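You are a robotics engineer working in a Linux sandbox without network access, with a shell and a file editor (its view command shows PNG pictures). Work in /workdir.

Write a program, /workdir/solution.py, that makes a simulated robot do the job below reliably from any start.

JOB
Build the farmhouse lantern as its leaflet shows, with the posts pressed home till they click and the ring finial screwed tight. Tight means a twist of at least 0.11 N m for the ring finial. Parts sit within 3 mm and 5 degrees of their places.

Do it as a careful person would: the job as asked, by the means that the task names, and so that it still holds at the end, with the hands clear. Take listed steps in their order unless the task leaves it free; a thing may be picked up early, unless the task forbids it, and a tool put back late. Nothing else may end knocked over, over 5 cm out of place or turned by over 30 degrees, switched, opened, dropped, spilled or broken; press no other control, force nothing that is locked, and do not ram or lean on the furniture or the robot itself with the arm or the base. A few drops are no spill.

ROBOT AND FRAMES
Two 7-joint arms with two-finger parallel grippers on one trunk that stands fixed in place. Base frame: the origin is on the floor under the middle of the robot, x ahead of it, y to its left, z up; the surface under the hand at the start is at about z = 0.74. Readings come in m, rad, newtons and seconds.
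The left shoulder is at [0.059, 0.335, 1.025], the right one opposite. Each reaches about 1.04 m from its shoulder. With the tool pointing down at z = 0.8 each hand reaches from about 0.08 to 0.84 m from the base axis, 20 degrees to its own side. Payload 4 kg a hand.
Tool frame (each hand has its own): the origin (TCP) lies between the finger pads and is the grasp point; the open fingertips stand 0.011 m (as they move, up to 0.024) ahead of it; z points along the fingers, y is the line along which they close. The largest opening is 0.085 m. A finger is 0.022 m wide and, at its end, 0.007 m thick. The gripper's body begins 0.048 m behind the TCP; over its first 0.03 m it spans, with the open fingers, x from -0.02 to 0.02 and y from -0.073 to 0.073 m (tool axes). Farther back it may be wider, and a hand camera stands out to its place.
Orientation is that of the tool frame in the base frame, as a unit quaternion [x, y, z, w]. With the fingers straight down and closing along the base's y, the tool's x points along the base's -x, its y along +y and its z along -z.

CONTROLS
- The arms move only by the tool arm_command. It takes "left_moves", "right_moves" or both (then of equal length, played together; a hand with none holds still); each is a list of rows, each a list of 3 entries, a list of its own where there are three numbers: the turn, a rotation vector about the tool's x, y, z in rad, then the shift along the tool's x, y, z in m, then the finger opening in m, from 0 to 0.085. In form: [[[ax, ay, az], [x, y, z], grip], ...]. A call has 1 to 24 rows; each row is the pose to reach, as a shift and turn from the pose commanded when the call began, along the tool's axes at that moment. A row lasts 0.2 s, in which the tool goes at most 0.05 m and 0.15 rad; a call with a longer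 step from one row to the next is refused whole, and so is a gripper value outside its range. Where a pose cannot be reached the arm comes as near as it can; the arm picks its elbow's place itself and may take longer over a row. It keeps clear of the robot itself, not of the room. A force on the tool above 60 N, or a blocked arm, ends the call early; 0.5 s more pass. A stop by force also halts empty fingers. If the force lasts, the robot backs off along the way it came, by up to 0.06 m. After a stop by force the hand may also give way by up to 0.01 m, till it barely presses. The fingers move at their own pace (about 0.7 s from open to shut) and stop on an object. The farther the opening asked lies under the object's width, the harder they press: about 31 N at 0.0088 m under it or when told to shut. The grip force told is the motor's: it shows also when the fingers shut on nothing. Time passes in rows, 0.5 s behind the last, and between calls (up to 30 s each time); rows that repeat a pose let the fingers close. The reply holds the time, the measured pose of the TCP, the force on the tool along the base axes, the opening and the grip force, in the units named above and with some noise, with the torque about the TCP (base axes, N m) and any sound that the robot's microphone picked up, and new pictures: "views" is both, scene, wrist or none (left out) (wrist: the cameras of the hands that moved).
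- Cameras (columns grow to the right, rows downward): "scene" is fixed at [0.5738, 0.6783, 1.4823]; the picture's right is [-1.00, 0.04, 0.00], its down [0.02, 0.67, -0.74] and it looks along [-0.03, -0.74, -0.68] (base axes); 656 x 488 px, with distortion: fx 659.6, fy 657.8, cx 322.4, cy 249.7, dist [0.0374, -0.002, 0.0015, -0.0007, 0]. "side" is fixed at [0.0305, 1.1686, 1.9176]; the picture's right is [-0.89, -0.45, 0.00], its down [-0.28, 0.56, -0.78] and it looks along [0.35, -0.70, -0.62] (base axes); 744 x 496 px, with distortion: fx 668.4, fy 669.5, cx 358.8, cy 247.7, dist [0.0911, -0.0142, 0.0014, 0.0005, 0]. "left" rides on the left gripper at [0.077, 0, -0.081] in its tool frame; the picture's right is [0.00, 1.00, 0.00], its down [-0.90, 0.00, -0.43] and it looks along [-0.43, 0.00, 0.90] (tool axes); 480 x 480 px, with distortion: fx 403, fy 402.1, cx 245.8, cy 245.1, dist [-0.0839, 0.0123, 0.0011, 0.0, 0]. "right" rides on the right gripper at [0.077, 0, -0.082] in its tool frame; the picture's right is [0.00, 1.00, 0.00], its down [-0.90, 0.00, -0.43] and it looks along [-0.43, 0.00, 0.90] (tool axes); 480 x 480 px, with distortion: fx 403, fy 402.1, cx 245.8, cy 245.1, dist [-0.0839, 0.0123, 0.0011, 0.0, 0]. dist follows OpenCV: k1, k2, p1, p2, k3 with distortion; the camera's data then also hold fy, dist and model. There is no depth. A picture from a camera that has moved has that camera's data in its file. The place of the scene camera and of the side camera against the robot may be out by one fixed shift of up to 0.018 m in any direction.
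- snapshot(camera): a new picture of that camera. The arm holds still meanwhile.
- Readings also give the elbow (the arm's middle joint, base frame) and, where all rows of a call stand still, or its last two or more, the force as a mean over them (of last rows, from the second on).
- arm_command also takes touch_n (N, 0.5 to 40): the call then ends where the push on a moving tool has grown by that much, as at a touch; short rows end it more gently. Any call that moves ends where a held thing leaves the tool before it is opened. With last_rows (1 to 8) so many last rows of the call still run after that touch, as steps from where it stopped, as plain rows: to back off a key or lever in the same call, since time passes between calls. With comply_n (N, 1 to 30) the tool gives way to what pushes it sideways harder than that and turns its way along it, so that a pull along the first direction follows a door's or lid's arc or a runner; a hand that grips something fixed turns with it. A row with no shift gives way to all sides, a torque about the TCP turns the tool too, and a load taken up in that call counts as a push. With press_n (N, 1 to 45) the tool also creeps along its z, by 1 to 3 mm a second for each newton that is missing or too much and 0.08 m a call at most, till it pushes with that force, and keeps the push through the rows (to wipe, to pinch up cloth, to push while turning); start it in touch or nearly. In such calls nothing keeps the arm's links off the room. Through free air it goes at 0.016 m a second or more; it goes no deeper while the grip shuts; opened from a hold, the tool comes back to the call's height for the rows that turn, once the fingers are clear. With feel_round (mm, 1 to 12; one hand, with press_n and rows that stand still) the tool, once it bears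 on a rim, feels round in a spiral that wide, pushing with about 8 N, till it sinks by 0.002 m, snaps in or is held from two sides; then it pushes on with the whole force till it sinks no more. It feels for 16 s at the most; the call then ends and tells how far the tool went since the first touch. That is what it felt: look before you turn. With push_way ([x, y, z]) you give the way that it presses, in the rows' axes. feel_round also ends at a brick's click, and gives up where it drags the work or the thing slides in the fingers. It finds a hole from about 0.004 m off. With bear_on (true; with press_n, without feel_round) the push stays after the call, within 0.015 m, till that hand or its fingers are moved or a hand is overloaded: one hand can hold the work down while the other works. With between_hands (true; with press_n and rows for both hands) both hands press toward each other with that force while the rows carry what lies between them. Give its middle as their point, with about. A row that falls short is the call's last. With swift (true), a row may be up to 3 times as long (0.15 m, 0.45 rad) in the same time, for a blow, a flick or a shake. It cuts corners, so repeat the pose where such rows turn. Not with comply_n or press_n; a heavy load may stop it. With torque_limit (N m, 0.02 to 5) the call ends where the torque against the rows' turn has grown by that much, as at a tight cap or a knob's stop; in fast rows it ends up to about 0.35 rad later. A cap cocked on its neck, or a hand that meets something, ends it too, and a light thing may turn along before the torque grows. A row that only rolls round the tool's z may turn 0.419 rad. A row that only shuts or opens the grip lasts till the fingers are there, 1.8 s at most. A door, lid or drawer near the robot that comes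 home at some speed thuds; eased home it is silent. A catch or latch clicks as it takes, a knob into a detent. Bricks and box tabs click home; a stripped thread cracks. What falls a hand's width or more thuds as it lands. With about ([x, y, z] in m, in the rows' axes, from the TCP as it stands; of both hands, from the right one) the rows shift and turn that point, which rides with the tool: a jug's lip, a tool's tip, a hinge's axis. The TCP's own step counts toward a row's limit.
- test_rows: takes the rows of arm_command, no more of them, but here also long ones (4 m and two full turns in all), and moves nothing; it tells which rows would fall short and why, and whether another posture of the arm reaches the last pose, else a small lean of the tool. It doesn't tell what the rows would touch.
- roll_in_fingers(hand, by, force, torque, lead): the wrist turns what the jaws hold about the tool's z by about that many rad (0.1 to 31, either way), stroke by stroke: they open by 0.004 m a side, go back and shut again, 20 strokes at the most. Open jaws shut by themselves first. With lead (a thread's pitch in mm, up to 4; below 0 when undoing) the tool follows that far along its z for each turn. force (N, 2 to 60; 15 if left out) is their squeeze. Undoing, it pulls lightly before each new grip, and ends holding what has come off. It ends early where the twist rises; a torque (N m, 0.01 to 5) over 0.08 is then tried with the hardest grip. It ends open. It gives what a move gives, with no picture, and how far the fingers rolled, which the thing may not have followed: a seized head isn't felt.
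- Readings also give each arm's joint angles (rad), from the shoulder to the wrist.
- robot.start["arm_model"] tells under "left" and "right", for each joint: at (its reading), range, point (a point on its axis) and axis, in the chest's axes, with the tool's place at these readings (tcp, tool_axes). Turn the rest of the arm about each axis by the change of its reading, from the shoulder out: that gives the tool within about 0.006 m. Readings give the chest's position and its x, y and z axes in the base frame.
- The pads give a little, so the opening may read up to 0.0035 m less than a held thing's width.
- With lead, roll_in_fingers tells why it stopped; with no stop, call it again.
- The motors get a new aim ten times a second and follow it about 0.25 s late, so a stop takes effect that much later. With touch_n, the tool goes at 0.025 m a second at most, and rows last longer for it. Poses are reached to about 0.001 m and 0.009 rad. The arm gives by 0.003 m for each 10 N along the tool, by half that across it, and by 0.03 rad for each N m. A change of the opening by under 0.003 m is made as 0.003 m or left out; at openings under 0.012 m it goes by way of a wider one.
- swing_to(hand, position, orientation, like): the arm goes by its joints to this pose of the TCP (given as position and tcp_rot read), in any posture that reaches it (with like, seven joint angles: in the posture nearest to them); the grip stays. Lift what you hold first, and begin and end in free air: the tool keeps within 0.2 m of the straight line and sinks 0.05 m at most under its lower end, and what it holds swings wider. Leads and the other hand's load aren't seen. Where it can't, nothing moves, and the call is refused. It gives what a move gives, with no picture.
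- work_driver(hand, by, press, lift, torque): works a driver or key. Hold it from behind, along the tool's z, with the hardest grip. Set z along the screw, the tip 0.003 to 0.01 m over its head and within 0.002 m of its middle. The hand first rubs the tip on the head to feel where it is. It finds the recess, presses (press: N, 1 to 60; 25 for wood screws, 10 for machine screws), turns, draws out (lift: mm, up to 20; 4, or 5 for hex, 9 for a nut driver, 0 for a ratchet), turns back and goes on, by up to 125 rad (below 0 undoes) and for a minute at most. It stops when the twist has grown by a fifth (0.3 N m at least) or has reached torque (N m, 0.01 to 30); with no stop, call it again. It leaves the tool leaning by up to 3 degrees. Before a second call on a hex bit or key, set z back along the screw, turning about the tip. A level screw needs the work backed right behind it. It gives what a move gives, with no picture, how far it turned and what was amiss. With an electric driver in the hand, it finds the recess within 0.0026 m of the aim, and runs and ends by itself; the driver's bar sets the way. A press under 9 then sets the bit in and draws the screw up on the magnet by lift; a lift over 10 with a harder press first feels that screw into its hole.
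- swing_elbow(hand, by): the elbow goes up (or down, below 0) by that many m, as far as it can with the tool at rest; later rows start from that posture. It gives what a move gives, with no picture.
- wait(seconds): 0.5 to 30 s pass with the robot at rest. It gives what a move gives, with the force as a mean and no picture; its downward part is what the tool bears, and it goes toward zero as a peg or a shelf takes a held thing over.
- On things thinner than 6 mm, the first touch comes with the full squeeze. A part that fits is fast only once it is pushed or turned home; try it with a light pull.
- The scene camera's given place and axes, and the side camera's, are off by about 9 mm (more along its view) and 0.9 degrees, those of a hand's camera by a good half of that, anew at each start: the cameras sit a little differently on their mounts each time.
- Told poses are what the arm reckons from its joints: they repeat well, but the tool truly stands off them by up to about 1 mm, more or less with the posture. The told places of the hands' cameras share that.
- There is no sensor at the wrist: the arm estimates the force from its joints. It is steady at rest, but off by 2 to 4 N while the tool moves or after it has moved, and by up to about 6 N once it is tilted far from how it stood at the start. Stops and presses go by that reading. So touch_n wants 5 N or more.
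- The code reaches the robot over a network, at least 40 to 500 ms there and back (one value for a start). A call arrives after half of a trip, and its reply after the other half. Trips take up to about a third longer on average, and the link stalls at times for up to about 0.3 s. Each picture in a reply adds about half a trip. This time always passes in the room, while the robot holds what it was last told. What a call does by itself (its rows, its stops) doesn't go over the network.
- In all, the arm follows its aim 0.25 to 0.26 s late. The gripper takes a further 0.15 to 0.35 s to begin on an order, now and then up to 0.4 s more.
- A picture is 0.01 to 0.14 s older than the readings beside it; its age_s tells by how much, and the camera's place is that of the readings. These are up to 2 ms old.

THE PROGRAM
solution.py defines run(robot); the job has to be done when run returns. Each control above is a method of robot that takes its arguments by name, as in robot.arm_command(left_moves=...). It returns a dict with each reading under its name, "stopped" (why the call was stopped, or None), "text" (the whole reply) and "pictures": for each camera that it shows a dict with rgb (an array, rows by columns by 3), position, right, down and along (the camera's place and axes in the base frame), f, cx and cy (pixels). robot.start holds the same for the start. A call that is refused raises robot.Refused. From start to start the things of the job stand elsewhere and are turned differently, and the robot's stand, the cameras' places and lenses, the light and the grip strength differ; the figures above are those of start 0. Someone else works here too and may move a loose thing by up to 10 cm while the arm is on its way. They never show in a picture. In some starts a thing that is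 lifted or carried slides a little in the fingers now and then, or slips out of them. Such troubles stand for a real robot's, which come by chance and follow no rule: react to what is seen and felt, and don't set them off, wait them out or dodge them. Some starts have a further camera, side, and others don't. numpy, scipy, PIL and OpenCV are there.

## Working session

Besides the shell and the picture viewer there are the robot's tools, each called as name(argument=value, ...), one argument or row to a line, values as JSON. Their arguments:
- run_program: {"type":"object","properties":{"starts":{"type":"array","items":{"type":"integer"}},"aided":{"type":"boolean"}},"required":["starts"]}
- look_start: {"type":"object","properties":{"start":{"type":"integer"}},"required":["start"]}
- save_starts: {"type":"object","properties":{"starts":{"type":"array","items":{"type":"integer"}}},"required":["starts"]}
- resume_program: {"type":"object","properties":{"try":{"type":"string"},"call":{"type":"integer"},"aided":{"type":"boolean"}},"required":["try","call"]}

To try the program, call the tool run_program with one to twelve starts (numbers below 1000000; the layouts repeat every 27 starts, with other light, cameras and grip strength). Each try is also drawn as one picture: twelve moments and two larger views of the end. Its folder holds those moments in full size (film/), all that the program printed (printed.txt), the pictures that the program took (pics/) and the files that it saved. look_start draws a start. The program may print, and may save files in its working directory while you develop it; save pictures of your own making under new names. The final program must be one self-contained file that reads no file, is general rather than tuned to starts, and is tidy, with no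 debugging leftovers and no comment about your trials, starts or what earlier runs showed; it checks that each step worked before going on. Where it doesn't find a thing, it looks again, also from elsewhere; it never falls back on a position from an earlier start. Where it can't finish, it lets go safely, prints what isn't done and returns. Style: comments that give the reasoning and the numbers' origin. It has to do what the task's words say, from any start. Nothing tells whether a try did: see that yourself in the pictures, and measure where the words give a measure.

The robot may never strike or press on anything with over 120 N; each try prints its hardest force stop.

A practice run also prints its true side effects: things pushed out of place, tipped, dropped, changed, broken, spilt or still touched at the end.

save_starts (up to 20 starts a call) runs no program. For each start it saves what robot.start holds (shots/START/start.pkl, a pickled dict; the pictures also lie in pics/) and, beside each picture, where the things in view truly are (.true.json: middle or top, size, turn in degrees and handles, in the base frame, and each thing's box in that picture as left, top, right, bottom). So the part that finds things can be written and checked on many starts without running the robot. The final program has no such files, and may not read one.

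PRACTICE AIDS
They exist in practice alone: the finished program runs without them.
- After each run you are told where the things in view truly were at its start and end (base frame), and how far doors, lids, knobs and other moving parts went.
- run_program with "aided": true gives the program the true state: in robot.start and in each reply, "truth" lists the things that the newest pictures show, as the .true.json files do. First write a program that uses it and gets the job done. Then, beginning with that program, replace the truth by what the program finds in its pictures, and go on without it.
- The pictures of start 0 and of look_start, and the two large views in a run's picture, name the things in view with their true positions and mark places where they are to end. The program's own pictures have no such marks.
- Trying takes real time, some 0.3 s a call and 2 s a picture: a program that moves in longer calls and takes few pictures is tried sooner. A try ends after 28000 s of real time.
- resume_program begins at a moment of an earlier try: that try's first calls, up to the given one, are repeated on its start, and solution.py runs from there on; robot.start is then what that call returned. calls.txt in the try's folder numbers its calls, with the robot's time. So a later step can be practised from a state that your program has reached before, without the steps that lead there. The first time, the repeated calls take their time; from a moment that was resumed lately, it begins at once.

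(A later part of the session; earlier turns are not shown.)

```bash
cd /workdir; cat dev/lg; dev/lg 027_start188 1 130 200 2>/dev/null | head -150
```

```text
#!/bin/bash
awk -F'[][ ]' -v a=$2 -v b=$3 '$2>=a && $2<=b' /workdir/runs/$1/log.txt | sed 's/     //;s/: the force on the too* *//' | cut -c1-${4:-175}
[6 22s] seek base 1 4.7s 
[16 66s] calibrate 0.98  yaw 0.00
[16 66s] seek top frame 1 1.8s 
[16 66s] seek roof 1 1.8s 
[16 66s] seek wreath 1 0.4s 
[16 66s] seek candle 1 1.5s 
[16 66s] seek panel 1 5.7s 
[16 66s] seek post 3 4.9s ; ; 
[16 66s] seek candle holder 1 1.3s 
[16 66s] seek disc 1 1.7s 
[16 66s] seek ring finial 1 4.1s 
[16 66s] seek panel 3 4.8s ; ; 
[16 66s] seek post 1 3.5s 
[16 66s] done: finding the parts
[18 102s] approach right take lean 0 cam -14 at [ 0.67 -0.44  0.79] | leave lean 0 cam 30 at [ 0.66 -0.06  0.8 ]
[18 102s] viewpoint left lean 55 cam -20 at [ 0.52 -0.02  0.97] 0.2s
[21 110s] refine_askew candle holder edges 0.80 colour [0.82 1.  ] moved [-0.    0.02 -1.57 -0.4   0.27 -0.24] 
[23 113s] refine_askew candle holder edges 0.82 colour [0.83 1.  ] moved [ 0.   -0.02  0.55  0.07  0.09 -0.  ] 
[25 116s] refine_askew candle holder edges 0.73 colour [0.83 1.  ] moved [ 0.01  0.    0.87  0.   -0.16  0.13] 
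[28 123s] take width 53.0 in hand [ 0.    0.38  0.   -0.3   0.    0.01]
[29 125s] swing_to right stopped (right hand): the held thing left the tool  F [0.1, 4.1, -0.6]
[29 125s] candle holder: stopped (right hand): the held thing left the tool; the commanded pose is now the measured one
[38 158s] follow_lantern True  0.1s
[38 158s] gauge_free candle holder False agree 0.55 lantern 0.99 base [-0.    0.19  0.33  0.19] error [0. 0. 0. 0. 0. 0.] 
[40 165s] seek candle holder 1 2.4s 
[42 172s] approach right take lean 2 cam 0 at [ 0.69 -0.27  0.79] | leave lean 0 cam 30 at [ 0.66 -0.06  0.8 ]
[42 172s] viewpoint left lean 55 cam -20 at [ 0.52 -0.02  0.97] 0.1s
[44 179s] refine_askew candle holder edges 0.33 colour [0.21 0.69] moved [-1.95 -1.52 -0.02  5.35 -1.58 -6.75] 
[44 179s] candle holder: the candle holder is no longer where it was
[52 210s] follow_lantern True  0.1s
[52 210s] gauge_free candle holder False agree 0.55 lantern 0.99 base [-0.01  0.17  0.12  0.11] error [0. 0. 0. 0. 0. 0.] 
[54 217s] seek candle holder 1 2.4s 
[56 224s] approach right take lean 0 cam -29 at [ 0.69 -0.27  0.79] | leave lean 0 cam 30 at [ 0.66 -0.06  0.8 ]
[56 224s] viewpoint left lean 55 cam -20 at [ 0.51 -0.02  0.97] 0.2s
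[58 230s] refine_askew candle holder edges 0.31 colour [0.29 0.68] moved [-0.   -0.    1.74  2.8   0.71  0.  ] 
[58 230s] candle holder: the candle holder is no longer where it was
[66 260s] follow_lantern True  0.1s
[66 260s] gauge_free candle holder True agree 0.60 lantern 0.99 base [0.03 0.21 0.3  0.34] error [ 1.09  1.37 -0.   -1.19  0.09 -4.61] 
[66 260s] gauge_free candle holder True agree 0.61 lantern 0.99 base [-0.   -0.    0.01  0.02] error [ 1.05  1.34 -0.   -1.15  0.09 -4.62] 
[72 286s] candle holder: the candle holder can't be put on a bare spot
[78 316s] follow_lantern True  0.1s
[78 316s] gauge_free candle holder False agree 0.56 lantern 0.99 base [-0.01  0.29  0.05  0.  ] error [ 1.05  1.33 -0.   -1.01  0.88 -4.13] 
[78 316s] gauge_free candle holder False agree 0.56 lantern 0.99 base [-0.01  0.29  0.05  0.  ] error [ 1.05  1.33 -0.   -1.01  0.88 -4.13] 
[84 345s] candle holder: the candle holder can't be put on a bare spot
[90 374s] follow_lantern True  0.1s
[90 374s] gauge_free candle holder False agree 0.56 lantern 0.99 base [-0.01  0.22  0.2   0.06] error [0. 0. 0. 0. 0. 0.] 
[92 383s] seek candle holder 0 0.8s 
[92 383s] seek candle holder 0 0.8s 
[98 396s] seek candle holder 0 7.7s 
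[98 396s] seek candle holder 1 7.9s 
[100 416s] approach right take lean 0 cam -15 at [ 0.69 -0.27  0.79] | leave lean 0 cam 30 at [ 0.66 -0.06  0.8 ]
[100 416s] viewpoint left lean 55 cam -20 at [ 0.52 -0.02  0.97] 0.2s
[102 422s] refine_askew candle holder edges 0.30 colour [0.32 0.71] moved [ 0.01  0.    0.5   1.25 -1.22 -1.24] 
[102 422s] candle holder: the candle holder is no longer where it was
[110 453s] follow_lantern True  0.1s
[110 453s] gauge_free candle holder False agree 0.55 lantern 0.99 base [-0.   -0.03  0.29  0.04] error [0. 0. 0. 0. 0. 0.] 
[112 460s] seek candle holder 1 2.5s 
[114 467s] approach right take lean 0 cam -29 at [ 0.69 -0.27  0.79] | leave lean 0 cam 30 at [ 0.66 -0.06  0.8 ]
[114 467s] viewpoint left lean 55 cam -20 at [ 0.52 -0.02  0.97] 0.1s
[116 474s] refine_askew candle holder edges 0.43 colour [0.75 0.73] moved [ 0.01  0.   -0.8  -7.93  2.33  0.54] 
[118 477s] refine_askew candle holder edges 0.55 colour [0.81 0.75] moved [5.   1.64 0.85 1.62 0.82 4.66] 
[120 481s] refine_askew candle holder edges 0.45 colour [0.72 0.76] moved [0.93 0.71 0.4  2.35 0.01 3.03] 
[123 487s] take width 55.1 in hand [ 0.   -0.15  0.    0.51  0.    0.09]
[126 490s] gauge_held candle holder agree 0.70 lantern 0.98 slid [-4.1   4.88  0.15  2.19 -1.57 -8.48] base [-0.   -0.2  -0.15 -1.3 ] 1.0s
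[126 490s] align feet [ 5.8   2.7  49.81] turn [3.98 4.76 0.  ] 
```

View /workdir/runs/027_start188/film.png

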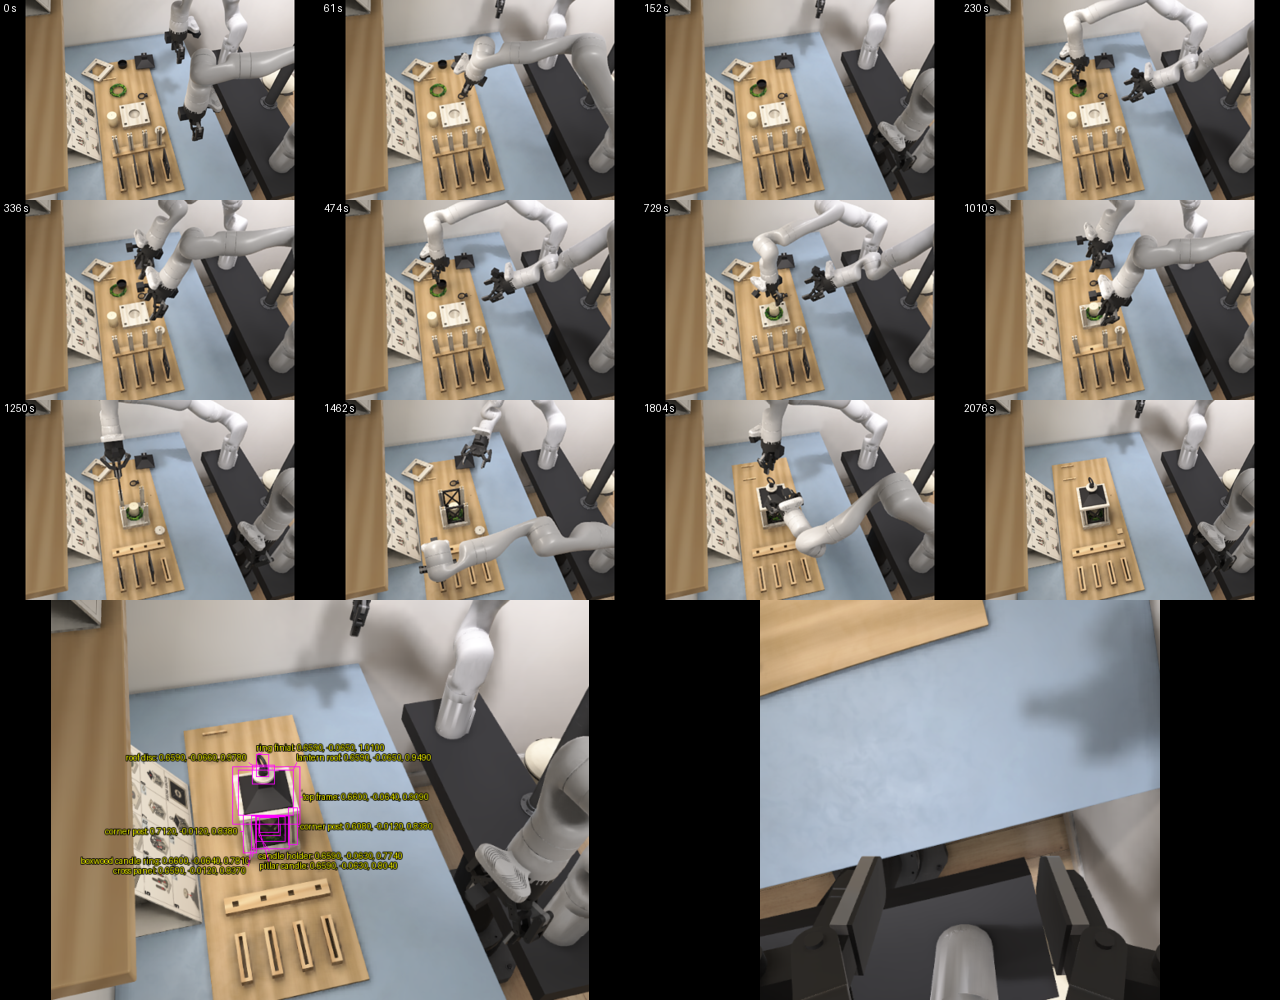

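```bash
cd /workdir; dev/lg 027_start188 126 250 190 | cut -c1-190; echo; dev/lg 027_start188 330 365 190
```

```text
[126 490s] gauge_held candle holder agree 0.70 lantern 0.98 slid [-4.1   4.88  0.15  2.19 -1.57 -8.48] base [-0.   -0.2  -0.15 -1.3 ] 1.0s
[126 490s] align feet [ 5.8   2.7  49.81] turn [3.98 4.76 0.  ] 
[136 517s] refine_askew candle holder edges 0.86 colour [0.8 1. ] moved [ 0.01 -0.02  2.42  0.34 -0.33 -0.3 ] 
[136 517s] move_aside candle holder to [ 0.6  -0.28  0.75] 
[138 521s] approach right take lean 0 cam 2 at [ 0.6  -0.28  0.79] | leave lean 0 cam 30 at [ 0.66 -0.06  0.8 ]
[138 521s] viewpoint left lean 55 cam -20 at [ 0.51 -0.02  0.97] 0.1s
[141 528s] refine_askew candle holder edges 0.85 colour [0.81 1.  ] moved [-0.02  0.01 -1.55  0.23 -0.14 -0.22] 
[143 531s] refine_askew candle holder edges 0.88 colour [0.8 1. ] moved [ 0.   -0.   -0.98 -0.45  0.13  0.35] 
[145 534s] refine_askew candle holder edges 0.72 colour [0.79 1.  ] moved [-0.02  0.01  0.66  0.02  0.02  0.19] 
[147 539s] take width 53.7 in hand [ 0.   -0.13  0.   -0.51  0.    0.34]
[150 542s] gauge_held candle holder agree 0.71 lantern 0.98 slid [-0.31 -0.11  0.03  0.2  -0.03  0.03] base [0.03 0.06 0.2  0.34] 1.0s
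[150 542s] align feet [-0.52 -0.08 39.04] turn [ 0.2  -0.23  0.  ] 
[154 546s] gauge_held candle holder agree 0.61 lantern 0.98 slid [ 0.05  0.2  -0.02  0.09  0.02 -0.19] base [-0.02 -0.07 -0.74 -0.35] 1.0s
[154 546s] align feet [ 0.54 -0.42 16.19] turn [ 0.16 -0.02  0.  ] 
[156 553s] arm_command right stopped in row 13 (right hand): the force on the t  F [0.3, -0.2, 0.3]
[156 553s] sink feet [-0.09  0.4   0.79] turn [ 0.19  0.09 -0.  ]
[158 553s] gauge_held candle holder agree 0.83 lantern 0.98 slid [ 0.03 -0.15 -0.02 -0.13 -0.01  0.18] base [ 0.01 -0.01  0.25  0.53] 0.9s
[158 553s] align feet [-0.29  0.06  0.08] turn [ 0.18 -0.05 -0.  ] 
[162 558s] gauge_free candle holder True agree 0.86 lantern 0.99 base [0.01 0.34 0.25 0.53] error [-0.1  -0.19 -0.    0.34 -0.33 -0.19] 
[162 558s] done: candle holder
[164 566s] approach right take lean 0 cam -15 at [ 0.71 -0.29  0.78] | leave lean 0 cam -1 at [ 0.66 -0.1   0.81]
[164 566s] viewpoint left lean 55 cam -40 at [0.57 0.   0.92] 0.3s
[166 571s] refine_askew wreath edges 0.85 colour [0.9  0.95] moved [ 0.    0.    0.   -0.2  -0.25 -0.02] 
[168 574s] refine_askew wreath edges 0.84 colour [0.9  0.89] moved [-0.   -0.    0.    0.03  0.16 -0.01] 
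[170 577s] refine_askew wreath edges 0.81 colour [0.85 0.76] moved [ 0.    0.   -0.    0.1  -0.31 -0.03] 
[172 581s] take width 16.7 in hand [0.   0.01 0.   0.03 0.   0.18]
[175 583s] gauge_held wreath agree 0.89 lantern 0.96 slid [-0.04 -0.48  0.02  0.24  0.11 -0.64] base [-0.01 -0.08 -0.01 -1.04] 1.3s
[175 583s] align feet [-0.17 -0.14 45.9 ] turn [-0.2  -0.71  0.  ] 
[179 589s] gauge_held wreath agree 0.89 lantern 0.96 slid [-0.04 -0.34 -0.   -0.06  0.11 -0.01] base [ 0.   -0.11 -0.01  0.54] 1.3s
[179 589s] align feet [-0.3  -0.41 19.76] turn [ 0.31 -0.34  0.  ] 
[181 594s] sink feet [ 0.13  0.31 12.65] turn [-0.15  0.34  0.  ]
[183 594s] gauge_held wreath agree 0.89 lantern 0.89 slid [-0.05 -0.61  0.    0.01  0.09  0.3 ] base [ 0.01 -0.05  0.15 -0.12] 1.3s
[183 594s] align feet [-0.09 -0.05 12.44] turn [-0.11 -0.29  0.  ] 
[187 600s] gauge_free wreath True agree 0.88 lantern 0.83 base [ 0.01  0.08 -0.11  0.12] error [-0.35 -0.16  0.   -0.86  0.73  0.  ] 
[187 600s] done: wreath
[187 600s] done: centring the wreath
[189 605s] approach right take lean 14 cam 16 at [ 0.77 -0.04  0.81] | leave lean 14 cam 29 at [ 0.66 -0.06  0.83]
[189 605s] viewpoint left lean 55 cam -60 at [0.58 0.06 0.99] 0.2s
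[191 609s] refine_askew candle edges 0.92 colour [0.89 0.78] moved [ 0.02 -0.09 -0.79 -0.7   0.3  -0.23] 
[193 612s] refine_askew candle edges 0.90 colour [0.74 0.7 ] moved [ 0.02 -0.07  0.22  0.    0.3   0.02] 
[195 615s] refine_askew candle edges 0.86 colour [0.47 0.53] moved [-0.01  0.02  9.05  0.67 -0.75  0.26] 
[197 620s] take width 46.2 in hand [0.   0.07 0.   0.61 0.   0.25]
[200 623s] gauge_held candle agree 0.78 lantern 0.87 slid [-0.21  0.27  0.13 -0.02  0.01  0.05] base [ 0.01  0.04 -0.4  -0.  ] 1.3s
[200 623s] align feet [ 2.59 -1.73 48.34] turn [0.17 0.46 0.  ] 
[204 628s] gauge_held candle agree 0.79 lantern 0.89 slid [-0.02  0.09  0.13  0.05  0.03 -0.03] base [-0.01  0.1   0.32 -0.25] 1.3s
[204 628s] align feet [ 0.46 -0.15 26.82] turn [-0.17  0.16  0.  ] 
[206 634s] arm_command right stopped in row 7 (right hand)F [1.2, -1.0, -0.4]
[206 634s] sink feet [ 0.02  0.26 21.71] turn [ 0.18 -0.28  0.  ]
[208 634s] gauge_held candle agree 0.81 lantern 0.86 slid [-0.03  0.02  0.14  0.06 -0.   -0.08] base [-0.01 -0.11  0.24 -0.01] 1.4s
[208 634s] align feet [ 0.28 -0.12 21.81] turn [ 0.18 -0.27  0.  ] 
[211 643s] arm_command right stopped in row 7 (right hand)F [0.0, 0.8, -0.8]
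[211 643s] sink feet [ 0.71 -0.03 21.73] turn [-0.18  0.18  0.  ]
[213 643s] gauge_held candle agree 0.80 lantern 0.87 slid [-0.04 -0.01  0.15 -0.06  0.    0.06] base [-0.    0.   -0.13  0.1 ] 1.4s
[213 643s] align feet [ 0.68 -0.01 21.55] turn [-0.17  0.17 -0.  ] 
[216 649s] arm_command right stopped in row 7 (right hand)F [0.1, 0.3, -0.1]
[216 649s] sink feet [ 0.03  0.77 21.54] turn [ 0.11 -0.13 -0.  ]
[218 649s] gauge_held candle agree 0.81 lantern 0.92 slid [-0.05  0.    0.07  0.04 -0.02 -0.02] base [-0.01  0.04  0.09 -0.18] 1.4s
[218 649s] align feet [-0.04  0.66 21.75] turn [ 0.13 -0.12 -0.  ] 
[221 656s] arm_command right stopped in row 6 (right hand)F [-0.2, -0.1, 0.1]
[221 656s] sink feet [ 0.25 -0.32 21.66] turn [-0.28  0.1   0.  ]
[223 656s] gauge_held candle agree 0.81 lantern 0.88 slid [-0.    0.01  0.06 -0.03  0.01  0.03] base [ 0.01  0.06 -0.03  0.11] 1.3s
[223 656s] align feet [-0.09 -0.59 21.52] turn [-0.3  0.1  0. ] 
[226 663s] arm_command right stopped in row 7 (right hand)F [0.4, 0.2, -0.3]
[226 663s] sink feet [ 1.43  0.7  21.61] turn [-0.14 -0.17  0.  ]
[228 663s] gauge_held candle agree 0.84 lantern 0.91 slid [-0.02 -0.07  0.09  0.08 -0.   -0.06] base [-0.01 -0.02 -0.23 -0.03] 1.3s
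[228 663s] align feet [ 1.58  0.79 21.73] turn [-0.15 -0.25  0.  ] 
[231 669s] arm_command right stopped in row 6 (right hand)F [0.4, 0.1, 0.1]
[231 669s] sink feet [-0.6   0.25 21.85] turn [-0.01  0.32  0.  ]
[233 669s] gauge_held candle agree 0.79 lantern 0.90 slid [-0.04  0.11  0.06 -0.08 -0.02  0.05] base [ 0.    0.07 -0.04  0.15] 1.5s
[233 669s] align feet [-0.68  0.39 21.64] turn [0.02 0.42 0.  ] 
[236 678s] arm_command right stopped in row 14 (right hand): the force on the t  F [2.1, -2.0, -0.2]
[236 678s] sink feet [ 0.48 -1.67 -0.08] turn [ 0.12 -0.08 -0.  ]
[238 678s] gauge_held candle agree 0.87 lantern 0.92 slid [ 0.05 -0.    0.07 -0.    0.    0.02] base [-0.02 -0.29  0.07 -0.02] 1.3s
[238 678s] align feet [ 1.18 -2.34 -0.09] turn [ 0.05 -0.09  0.  ] 
[242 684s] gauge_free candle True agree 0.86 lantern 0.91 base [ 0.01  0.43 -0.11  0.19] error [-0.19  0.67  0.   -0.28  2.67 -0.47] 
[242 684s] candle: the candle doesn't sit right
[250 714s] follow_lantern True  0.1s
[250 714s] gauge_free candle True agree 0.90 lantern 0.90 base [ 0.    0.27  0.35 -0.01] error [-0.55 -0.96  0.    2.18  2.56 -0.64] 
[250 714s] gauge_free candle True agree 0.91 lantern 0.91 base [ 0.   -0.01 -0.01 -0.  ] error [-0.5  -0.93  0.    2.53  2.79 -0.73] 

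[330 866s] gauge_free post True agree 0.84 lantern 0.96 base [-0.02  0.42  0.08  0.34] error [ 0.07  0.1  -0.28  0.37 -0.06 -0.16] 
[330 866s] done: post 1
[333 875s] reach_in left lean 9 cam -30 at [ 0.72 -0.02  0.93]
[334 877s] arm_command left stopped in row 8 (left hand)F [-0.2, 0.9, 3.5]
[335 880s] arm_command left  ['heard: snap'] F [-2.5, 1.5, 25.3]
[335 880s] press 26 at [718.  -15.8 928.8] F [-2.5  1.5 25.3] M [ 0.13 -0.05 -0.11]
[336 881s] done: pressing post 1 home
[339 888s] approach left take lean 30 cam -30 at [0.77 0.13 0.88] | leave lean 30 cam 0 at [ 0.71 -0.12  0.89]
[339 888s] viewpoint right lean 75 cam 40 at [ 0.6  -0.21  0.85] 0.3s
[341 893s] refine_askew post edges 0.60 colour [0.61 1.  ] moved [ 0.03  0.08 16.81 -1.48 -0.54 -0.21] 
[341 893s] post 2: the post lies otherwise than it seemed from afar
[347 917s] follow_lantern True  0.2s
[348 920s] approach left take lean 22 cam -13 at [0.77 0.13 0.88] | leave lean 22 cam -0 at [ 0.71 -0.12  0.89]
[348 920s] viewpoint right lean 75 cam 40 at [ 0.6  -0.2   0.85] 0.3s
[351 929s] refine_askew post edges 0.89 colour [0.73 1.  ] moved [ 0.03 -0.04 12.66 -1.42  2.17  0.07] 
[351 929s] post 2: the post lies otherwise than it seemed from afar
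[360 960s] follow_lantern True  0.2s
[360 960s] gauge_free post False agree 0.12 lantern 0.92 base [0.03 0.09 0.17 0.06] error [0. 0. 0. 0. 0. 0.] 
[363 966s] seek post 0 6.0s 
[363 966s] seek post 0 6.3s 
```

```bash
cd /workdir; cat src/j_job.py
```

```text
# ------------------------------------------------------------------------------------------
# The leaflet's steps
# ------------------------------------------------------------------------------------------

class Unfinished(Exception):
    """A step has failed too often."""


class Builder(Worker):
    TRIES = 8

    def __init__(self, robot):
        super().__init__(robot)
        self.seat = None          # the seat that is being filled
        self.hand = self.right    # the hand that set the last part in

    # -- trying again --

    def persist(self, what, step, *arguments, tries=TRIES):
        """Do a step; after a mishap put things in order and try again."""
        for attempt in range(tries):
            try:
                if attempt:
                    self.recover(attempt)
                result = step(*arguments)
                print(f"done: {what}")
                return result
            except Mishap as mishap:
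                print(f"{what}: {mishap}")
        raise Unfinished(what)

    def check_hands(self):
        """A hand that carries nothing opens, lest it pull at what it was working on."""
        for hand in self.hands:
            if hand.load and hand.opening < hand.load.width - 4.5 * MM:
                self.strike(hand.load)
            if not hand.load:
                hand.grip(max(hand.order, 24 * MM))

    def look_in_seat(self, views, bar):
        """A missing part may have dropped into its seat. The edges round an empty seat can match
        by 0.45, so a fit that poor counts only once the part has been seen nowhere else."""
        for part in self.scene.loose(self.seat.kind):
            if norm(self.seat.error(part.T)[:3, 3]) < 6 * MM:
                self.gauge_free(part, self.seat, views, 0.6)
        if self.seat.kind in self.scene.missing():
            part = Part(self.seat.kind, self.seat.T)
            self.scene.parts.append(part)
            if not self.gauge_free(part, self.seat, views, bar):
                self.scene.parts.remove(part)

    def recover(self, attempt):
        """Find out how things stand now."""
        scene = self.scene
        self.check_hands()
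        if self.seat and attempt % 3 == 2:
            for part in scene.loose(self.seat.kind):
                self.strike(part)
        scene.wary = scene.base is None or bool(scene.missing())
        for hand in self.hands:
            self.get_clear(hand)
        if self.seat is None:
            return
        views = self.find_lantern()
        self.look_in_seat(views, 0.6)
        self.search(scene.last_seen)
        self.look_in_seat(views, 0.4)
        for hand in self.hands:
            if hand.load and attempt % 3 == 0:
                with suppress(NoWay):
                    self.move_aside(hand.load)

    def leave_off(self):
        """Put down what is held, and take both hands out of the way."""
        for hand in self.hands:
            try:
                self.check_hands()
                if hand.load:
                    self.move_aside(hand.load)
            except Mishap as mishap:
                print(f"putting down: {mishap}")
        for hand in self.hands:
            try:
                if hand.load:
                    hand.glide(raised(hand.T, -0.3), step=2 * MM, touch_n=TOUCH)
                    self.let_go(hand, hand.opening + 12 * MM)
                self.park(hand)
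            except Mishap as mishap:
                print(f"parking: {mishap}")

    # -- parts that are set in --

    def candidates(self, seat):
        """The loose parts for a seat. One that lies on the base is in the way of the others."""
        parts = self.scene.loose(seat.kind)
        if not parts:
            raise Mishap(f"no {seat.kind.name} is to be seen")
        return [p for p in parts if np.abs(apply(inv(self.scene.base.T), p.middle)[:2]).max() < 68 * MM] or parts

    def fetch(self, seat):
        """Get a part into a hand, in a grip in which it can be set in."""
        scene, kind = self.scene, seat.kind
        straight = kind.entry - kind.early + 3 * MM
        for _ in range(3):
            for hand in self.hands:
                plan = hand.load and hand.load.kind is kind and held_plan(scene, hand, seat.goals, straight)
                if plan:
                    return plan
                if hand.load:
                    self.move_aside(hand.load)
            parts = self.candidates(seat)
            plan = best_plan(scene, self.hands, parts, kind.grasps, seat.goals, straight)
            if plan:
                self.approach(plan)
                self.watch(plan, seat, [plan.take.back, plan.take.up, plan.leave.up, plan.leave.back])
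                self.take(plan)
                return plan
            plans = kind is not FINIAL and handover_plans(scene, self.hands, parts[0], seat.goals[0], straight)
            if plans:
                self.hand_over(*plans, seat)
            else:
                self.move_aside(parts[0])
        raise Mishap(f"no hand can set the {kind.name} in")

    def bring(self, seat):
        """Fetch a part and set it into its seat, with the other hand looking on. If the part has
        slid far in the fingers on the way, the hand needs another stance."""
        for _ in range(3):
            plan = self.fetch(seat)
            hand = self.hand = plan.hand
            self.travel(hand, plan.leave.up.tools[-1], plan.leave.up.joints)
            if plan.take is None or hand.other.is_parked:
                self.watch(plan, seat, [plan.leave.up, plan.leave.back])
            self.align(plan.part, seat)
            if np.less(apart(inv(plan.part.local), plan.grasp.T), (8 * MM, 7 * DEG)).all():
                break
        self.insert(plan.part, seat)
        return plan

    def install(self, seat):
        part = next((p for p in self.scene.loose(seat.kind) if seat.holds(p.T)), None)
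        if part is None:
            plan = self.bring(seat)
            part = plan.part
            self.let_go(plan.hand, plan.leave.opening)
            if not self.gauge_free(part, seat, [plan.hand.look(), plan.hand.other.look()]):
                self.lose(part, f"the {part.kind.name} isn't at its seat")
            if not seat.holds(part.T):
                raise Mishap(f"the {part.kind.name} doesn't sit right")
        self.count_in(part, seat)
        return part

    def fit_part(self, what, kind, anchor, offset):
        self.seat = Seat(kind, anchor, offset)
        return self.persist(what, self.install, self.seat)

    def centre_wreath(self, wreath):
        """The wreath lands anywhere in its play, which is as wide as the job allows. If it lies
        far to one side, push it in with the side of the shut fingers."""
        base = self.scene.base
        seat = Seat(WREATH, base, np.eye(4))
        for _ in range(3):
            off = (wreath.T - base.T)[:3, 3] * [1, 1, 0]
            if norm(off) < 1.4 * MM:
                return
            # The wreath's radius and half a finger's width, with the fingertips 3 mm over the base.
            there = base.T[:3, 3] + unit(off) * (45 + 11) * MM + (3 * MM + fingertip(0)) * Z
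            away = unit(off) * (norm(off) + 4 * MM)
            turns = np.array([(side, skew) for side in (0, 180) for skew in (0, 10, -10)])
            tools = [tool_pose(there + away, heading(off) + (side + skew) * DEG, 0.0) for side, skew in turns]
            hand = self.reach_in(tools, np.abs(turns[:, 1]) / 10, 0.0, self.hand)
            start = hand.aim
            hand.glide(shift(-away) @ start, step=1 * MM, touch_n=TOUCH)
            hand.glide(start, step=4 * MM)
            self.get_clear(hand)
            hand.grip(WIDE_OPEN)
            self.gauge_free(wreath, seat, [hand.look(), hand.other.look()])
            self.count_in(wreath, seat)

    def press_home(self, post, clicks):
        """A post slides in the fingers before its catch takes, so push on its top with the
        fingertips, astride the dowel. The hand leans a little, so that a known edge of the
        tips bears, and that edge goes over the post's axis; more lean makes the wrist give."""
        if self.line.clicks > clicks:
            return
        top, opening = apply(post.T, (POST_LENGTH + 4) * MM * Z), 12 * MM
        turns = np.array([(yaw, lean) for yaw in range(-90, 91, 15) for lean in (3, 6, 9, 12, 16)])
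        tools = [tool_pose(top, yaw * DEG, lean * DEG) @ shift(9.5 * MM, 0, -fingertip(opening)) for yaw, lean in turns]
        hand = self.reach_in(tools, (turns[:, 1] / 6) ** 2, opening, self.hand)
        above = hand.aim
        touched = hand.glide(raised(above, -16 * MM), step=1 * MM, touch_n=TOUCH)
        for force in (26, 38):
            # The catch takes at about 16 N. The post has 2 mm to go; a hand that went further has slid off.
            if touched and self.line.clicks == clicks and hand.T[2, 3] > above[2, 3] - 9 * MM:
                hand.press(force, rows=8)
        hand.glide(raised(hand.T, 45 * MM), step=10 * MM)
        if self.line.clicks == clicks:
            raise Mishap("the post doesn't click")

    # -- the finial --

    ROUND_RING = 60 * MM     # an opening that clears the ring, which is 43 mm across
    STROKE_END = 100 * DEG   # of the wrist's roll, whose ends are at 175 degrees either way
    # The twist reads -0.1 to 0.25 N m while the finial runs free, so 0.42 is at least 0.17 N m: well
    # over the 0.11 asked for, and well under the 0.8 that the thread bears. The loose lantern would
    # turn along at 0.2 N m; pressed onto the board with 25 N it holds about 0.7.
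    TIGHT, HOLD_DOWN = 0.42, 25

    def clear_round_base(self):
        """Move what lies so near the base that no hand could get at it once the lantern is up."""
        scene = self.scene
        lantern = Body([Solid(box(68, 68, -24, POST_LENGTH + 20), box(25, 25, 200, 220))], scene.base.T)
        bodies = scene.obstacles(*scene.parts) + [lantern]
        for part in [p for p in scene.parts if p.kind in (ROOF, DISC, FINIAL)]:
            sites = (Site(hand, part.kind, part.kind.grasps, part.T, 20 * MM, bodies) for hand in self.hands)
            stances = (site.best(g) for site in sites for g in range(len(site.grasps)))
            if part.host or not any(stance and stance.cost < 6 for stance in stances):
                self.move_aside(part)

    def straddle(self, finial, seat):
        """Lower open fingers over the ring, with the other hand looking on from the side. Returns the first."""
        sites = [Site(hand, FINIAL, ASTRIDE, finial.T, 0.0, self.scene.obstacles(finial), cant=2) for hand in self.hands]
        plans = [Plan(site.hand, finial, grasp, site.best(g), site.best(g)) for site in sites for g, grasp in enumerate(ASTRIDE) if site.best(g)]
        plan = min(plans, key=lambda plan: plan.take.cost, default=None)
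        if plan is None:
            raise Mishap("no hand reaches the ring from above")
        self.approach(plan)
        self.watch(plan, seat, [plan.take.back])
        if plan.hand.glide(plan.take.back.tools[0], step=5 * MM, touch_n=TOUCH + 2):
            raise Mishap("the fingers met something on the way to the ring")
        return plan.hand

    def look_at_ring(self, hand, finial, seat):
        """Open, roll the wrist back by half a turn, and see how the ring stands."""
        hand.grip(self.ROUND_RING)
        hand.note_aim(None)
        if hand.rolled > 25 * DEG:
            hand.roll(-np.pi, 20 * DEG)
        caught = seat.to_go(finial.T) < seat.CAUGHT
        if not (self.gauge_free(finial, seat, [hand.look(), hand.other.look()]) and seat.holds(finial.T)):
            if caught:
                raise Mishap("the finial can't be made out")
            self.lose(finial, "the finial doesn't stand on the stud")

    @staticmethod
    def square_up(hand, finial, seat, higher):
        """Set the fingers square to the ring. Their tips would be only 1.8 mm over its foot, so a little higher."""
        tool = min((seat.home(finial.T) @ grasp.T for grasp in ASTRIDE), key=lambda T: apart(T, hand.T)[1])
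        hand.glide(hand.eased(raised(tool, higher), finial.middle, 8 * DEG), step=4 * MM, turn_step=0.14)

    def stands_firm(self, hand):
        """The twist reads too unsteadily in a move, so turn on in small steps and read it at rest.
        From its seat the finial takes 18 degrees to come tight."""
        hand.press(self.HOLD_DOWN)
        for _ in range(6):
            if hand.twist < self.TIGHT:
                hand.roll(4 * DEG, 2 * DEG, press_n=self.HOLD_DOWN)
        return hand.twist >= self.TIGHT

    def wring(self, hand, force):
        """Grip the ring, bear down and turn to the end of the stroke. True if it came tight before."""
        hand.grip(0.0)
        if not 4 * MM < hand.opening < 10 * MM:
            raise Mishap("the fingers didn't shut on the ring")
        hand.press(force)
        tight, limit = False, 0.3 if force == self.HOLD_DOWN else 0.45
        for _ in range(5):
            if hand.rolled < self.STROKE_END - 2 * DEG and not tight:
                stopped = hand.roll(min(self.STROKE_END - hand.rolled, 120 * DEG), 5 * DEG, press_n=force, torque_limit=limit)
                tight = (stopped or hand.twist > limit) and self.stands_firm(hand)
        # A light press, so that the fingers don't dive when they open. It leaves the commanded pose 5 mm deep.
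        hand.press(7)
        hand.grip(self.ROUND_RING)
        hand.play([raised(hand.aim, 5 * MM)])
        return tight

    def screw_on(self, seat):
        """Half a turn at a time. The thread is started under a light push. While the finial runs
        free, the fingers stay 12 mm apart and drive the ring like a fork, which puts no side load
        on the loose roof. For the last two strokes or so they grip it and hold the lantern down."""
        finial = (self.scene.fitted(FINIAL) or [self.install(seat)])[0]
        hand = self.straddle(finial, seat)
        self.look_at_ring(hand, finial, seat)
        to_go = seat.LENGTH
        for stroke in range(24):
            to_go = min(to_go, seat.to_go(finial.T))
            caught, forked = to_go < seat.CAUGHT, 1.2 * MM < to_go < seat.CAUGHT
            self.square_up(hand, finial, seat, (3 if forked else 1) * MM)
            start, lag, tight = hand.rolled, 13 * DEG * forked, False   # the ring's play in the fork
            if forked:
                hand.grip(12 * MM)
                hand.roll(self.STROKE_END - start, 12 * DEG)
            else:
                tight = self.wring(hand, self.HOLD_DOWN if caught else 7 if stroke < 4 else 15)
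            to_go -= caught * seat.LEAD * max(hand.rolled - start - lag, 0.0) / (2 * np.pi)
            yaw = yaw_of(inv(seat.T) @ hand.T @ inv(ASTRIDE[0].T)) + lag
            finial.local = inv(self.scene.base.T) @ seat.T @ upright((max(to_go, 0.0) - seat.LENGTH) * Z, yaw)
            self.look_at_ring(hand, finial, seat)
            if tight and seat.to_go(finial.T) > 1.8 * MM:
                raise Mishap("the finial jams before it is down on the disc")
            if tight:
                self.get_clear(hand)
                return
        raise Mishap("the finial isn't tight")

    def build(self):
        self.persist("finding the parts", self.survey)
        base = self.scene.base
        holder = self.fit_part("candle holder", HOLDER, base, shift(-12 * MM * Z))
        wreath = self.fit_part("wreath", WREATH, holder, shift(12 * MM * Z))
        self.persist("centring the wreath", self.centre_wreath, wreath)
        self.fit_part("candle", CANDLE, holder, shift(4 * MM * Z))
        with suppress(Unfinished):
            self.persist("making room round the base", self.clear_round_base, tries=3)
        # Far ones first, so that no hand has to reach over what stands already.
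        for number, (x, y) in enumerate(CORNERS, 1):
            clicks = self.line.clicks
            post = self.fit_part(f"post {number}", POST, base, shift(x * MM, y * MM, 0))
            self.persist(f"pressing post {number} home", self.press_home, post, clicks)
        for number, side in enumerate((0, -90, 90, 180), 1):
            self.fit_part(f"panel {number}", PANEL, base, turn(side * DEG * Z) @ shift(PITCH * MM * X))
        frame = self.fit_part("top frame", FRAME, base, shift(POST_LENGTH * MM * Z))
        roof = self.fit_part("roof", ROOF, frame, shift(4 * MM * Z))
        self.fit_part("disc", DISC, roof, shift(DISC_SEAT * MM * Z))
        self.seat = Thread(FINIAL, roof, shift(((DISC_SEAT + 10) * MM + Thread.LENGTH) * Z))
        self.persist("ring finial", self.screw_on, self.seat)


def run(robot):
    builder = Builder(robot)
    try:
        builder.build()
        print("The lantern is built.")
    except Unfinished as step:
        print(f"Not done: {step}, and the steps after it.")
    builder.leave_off()
```

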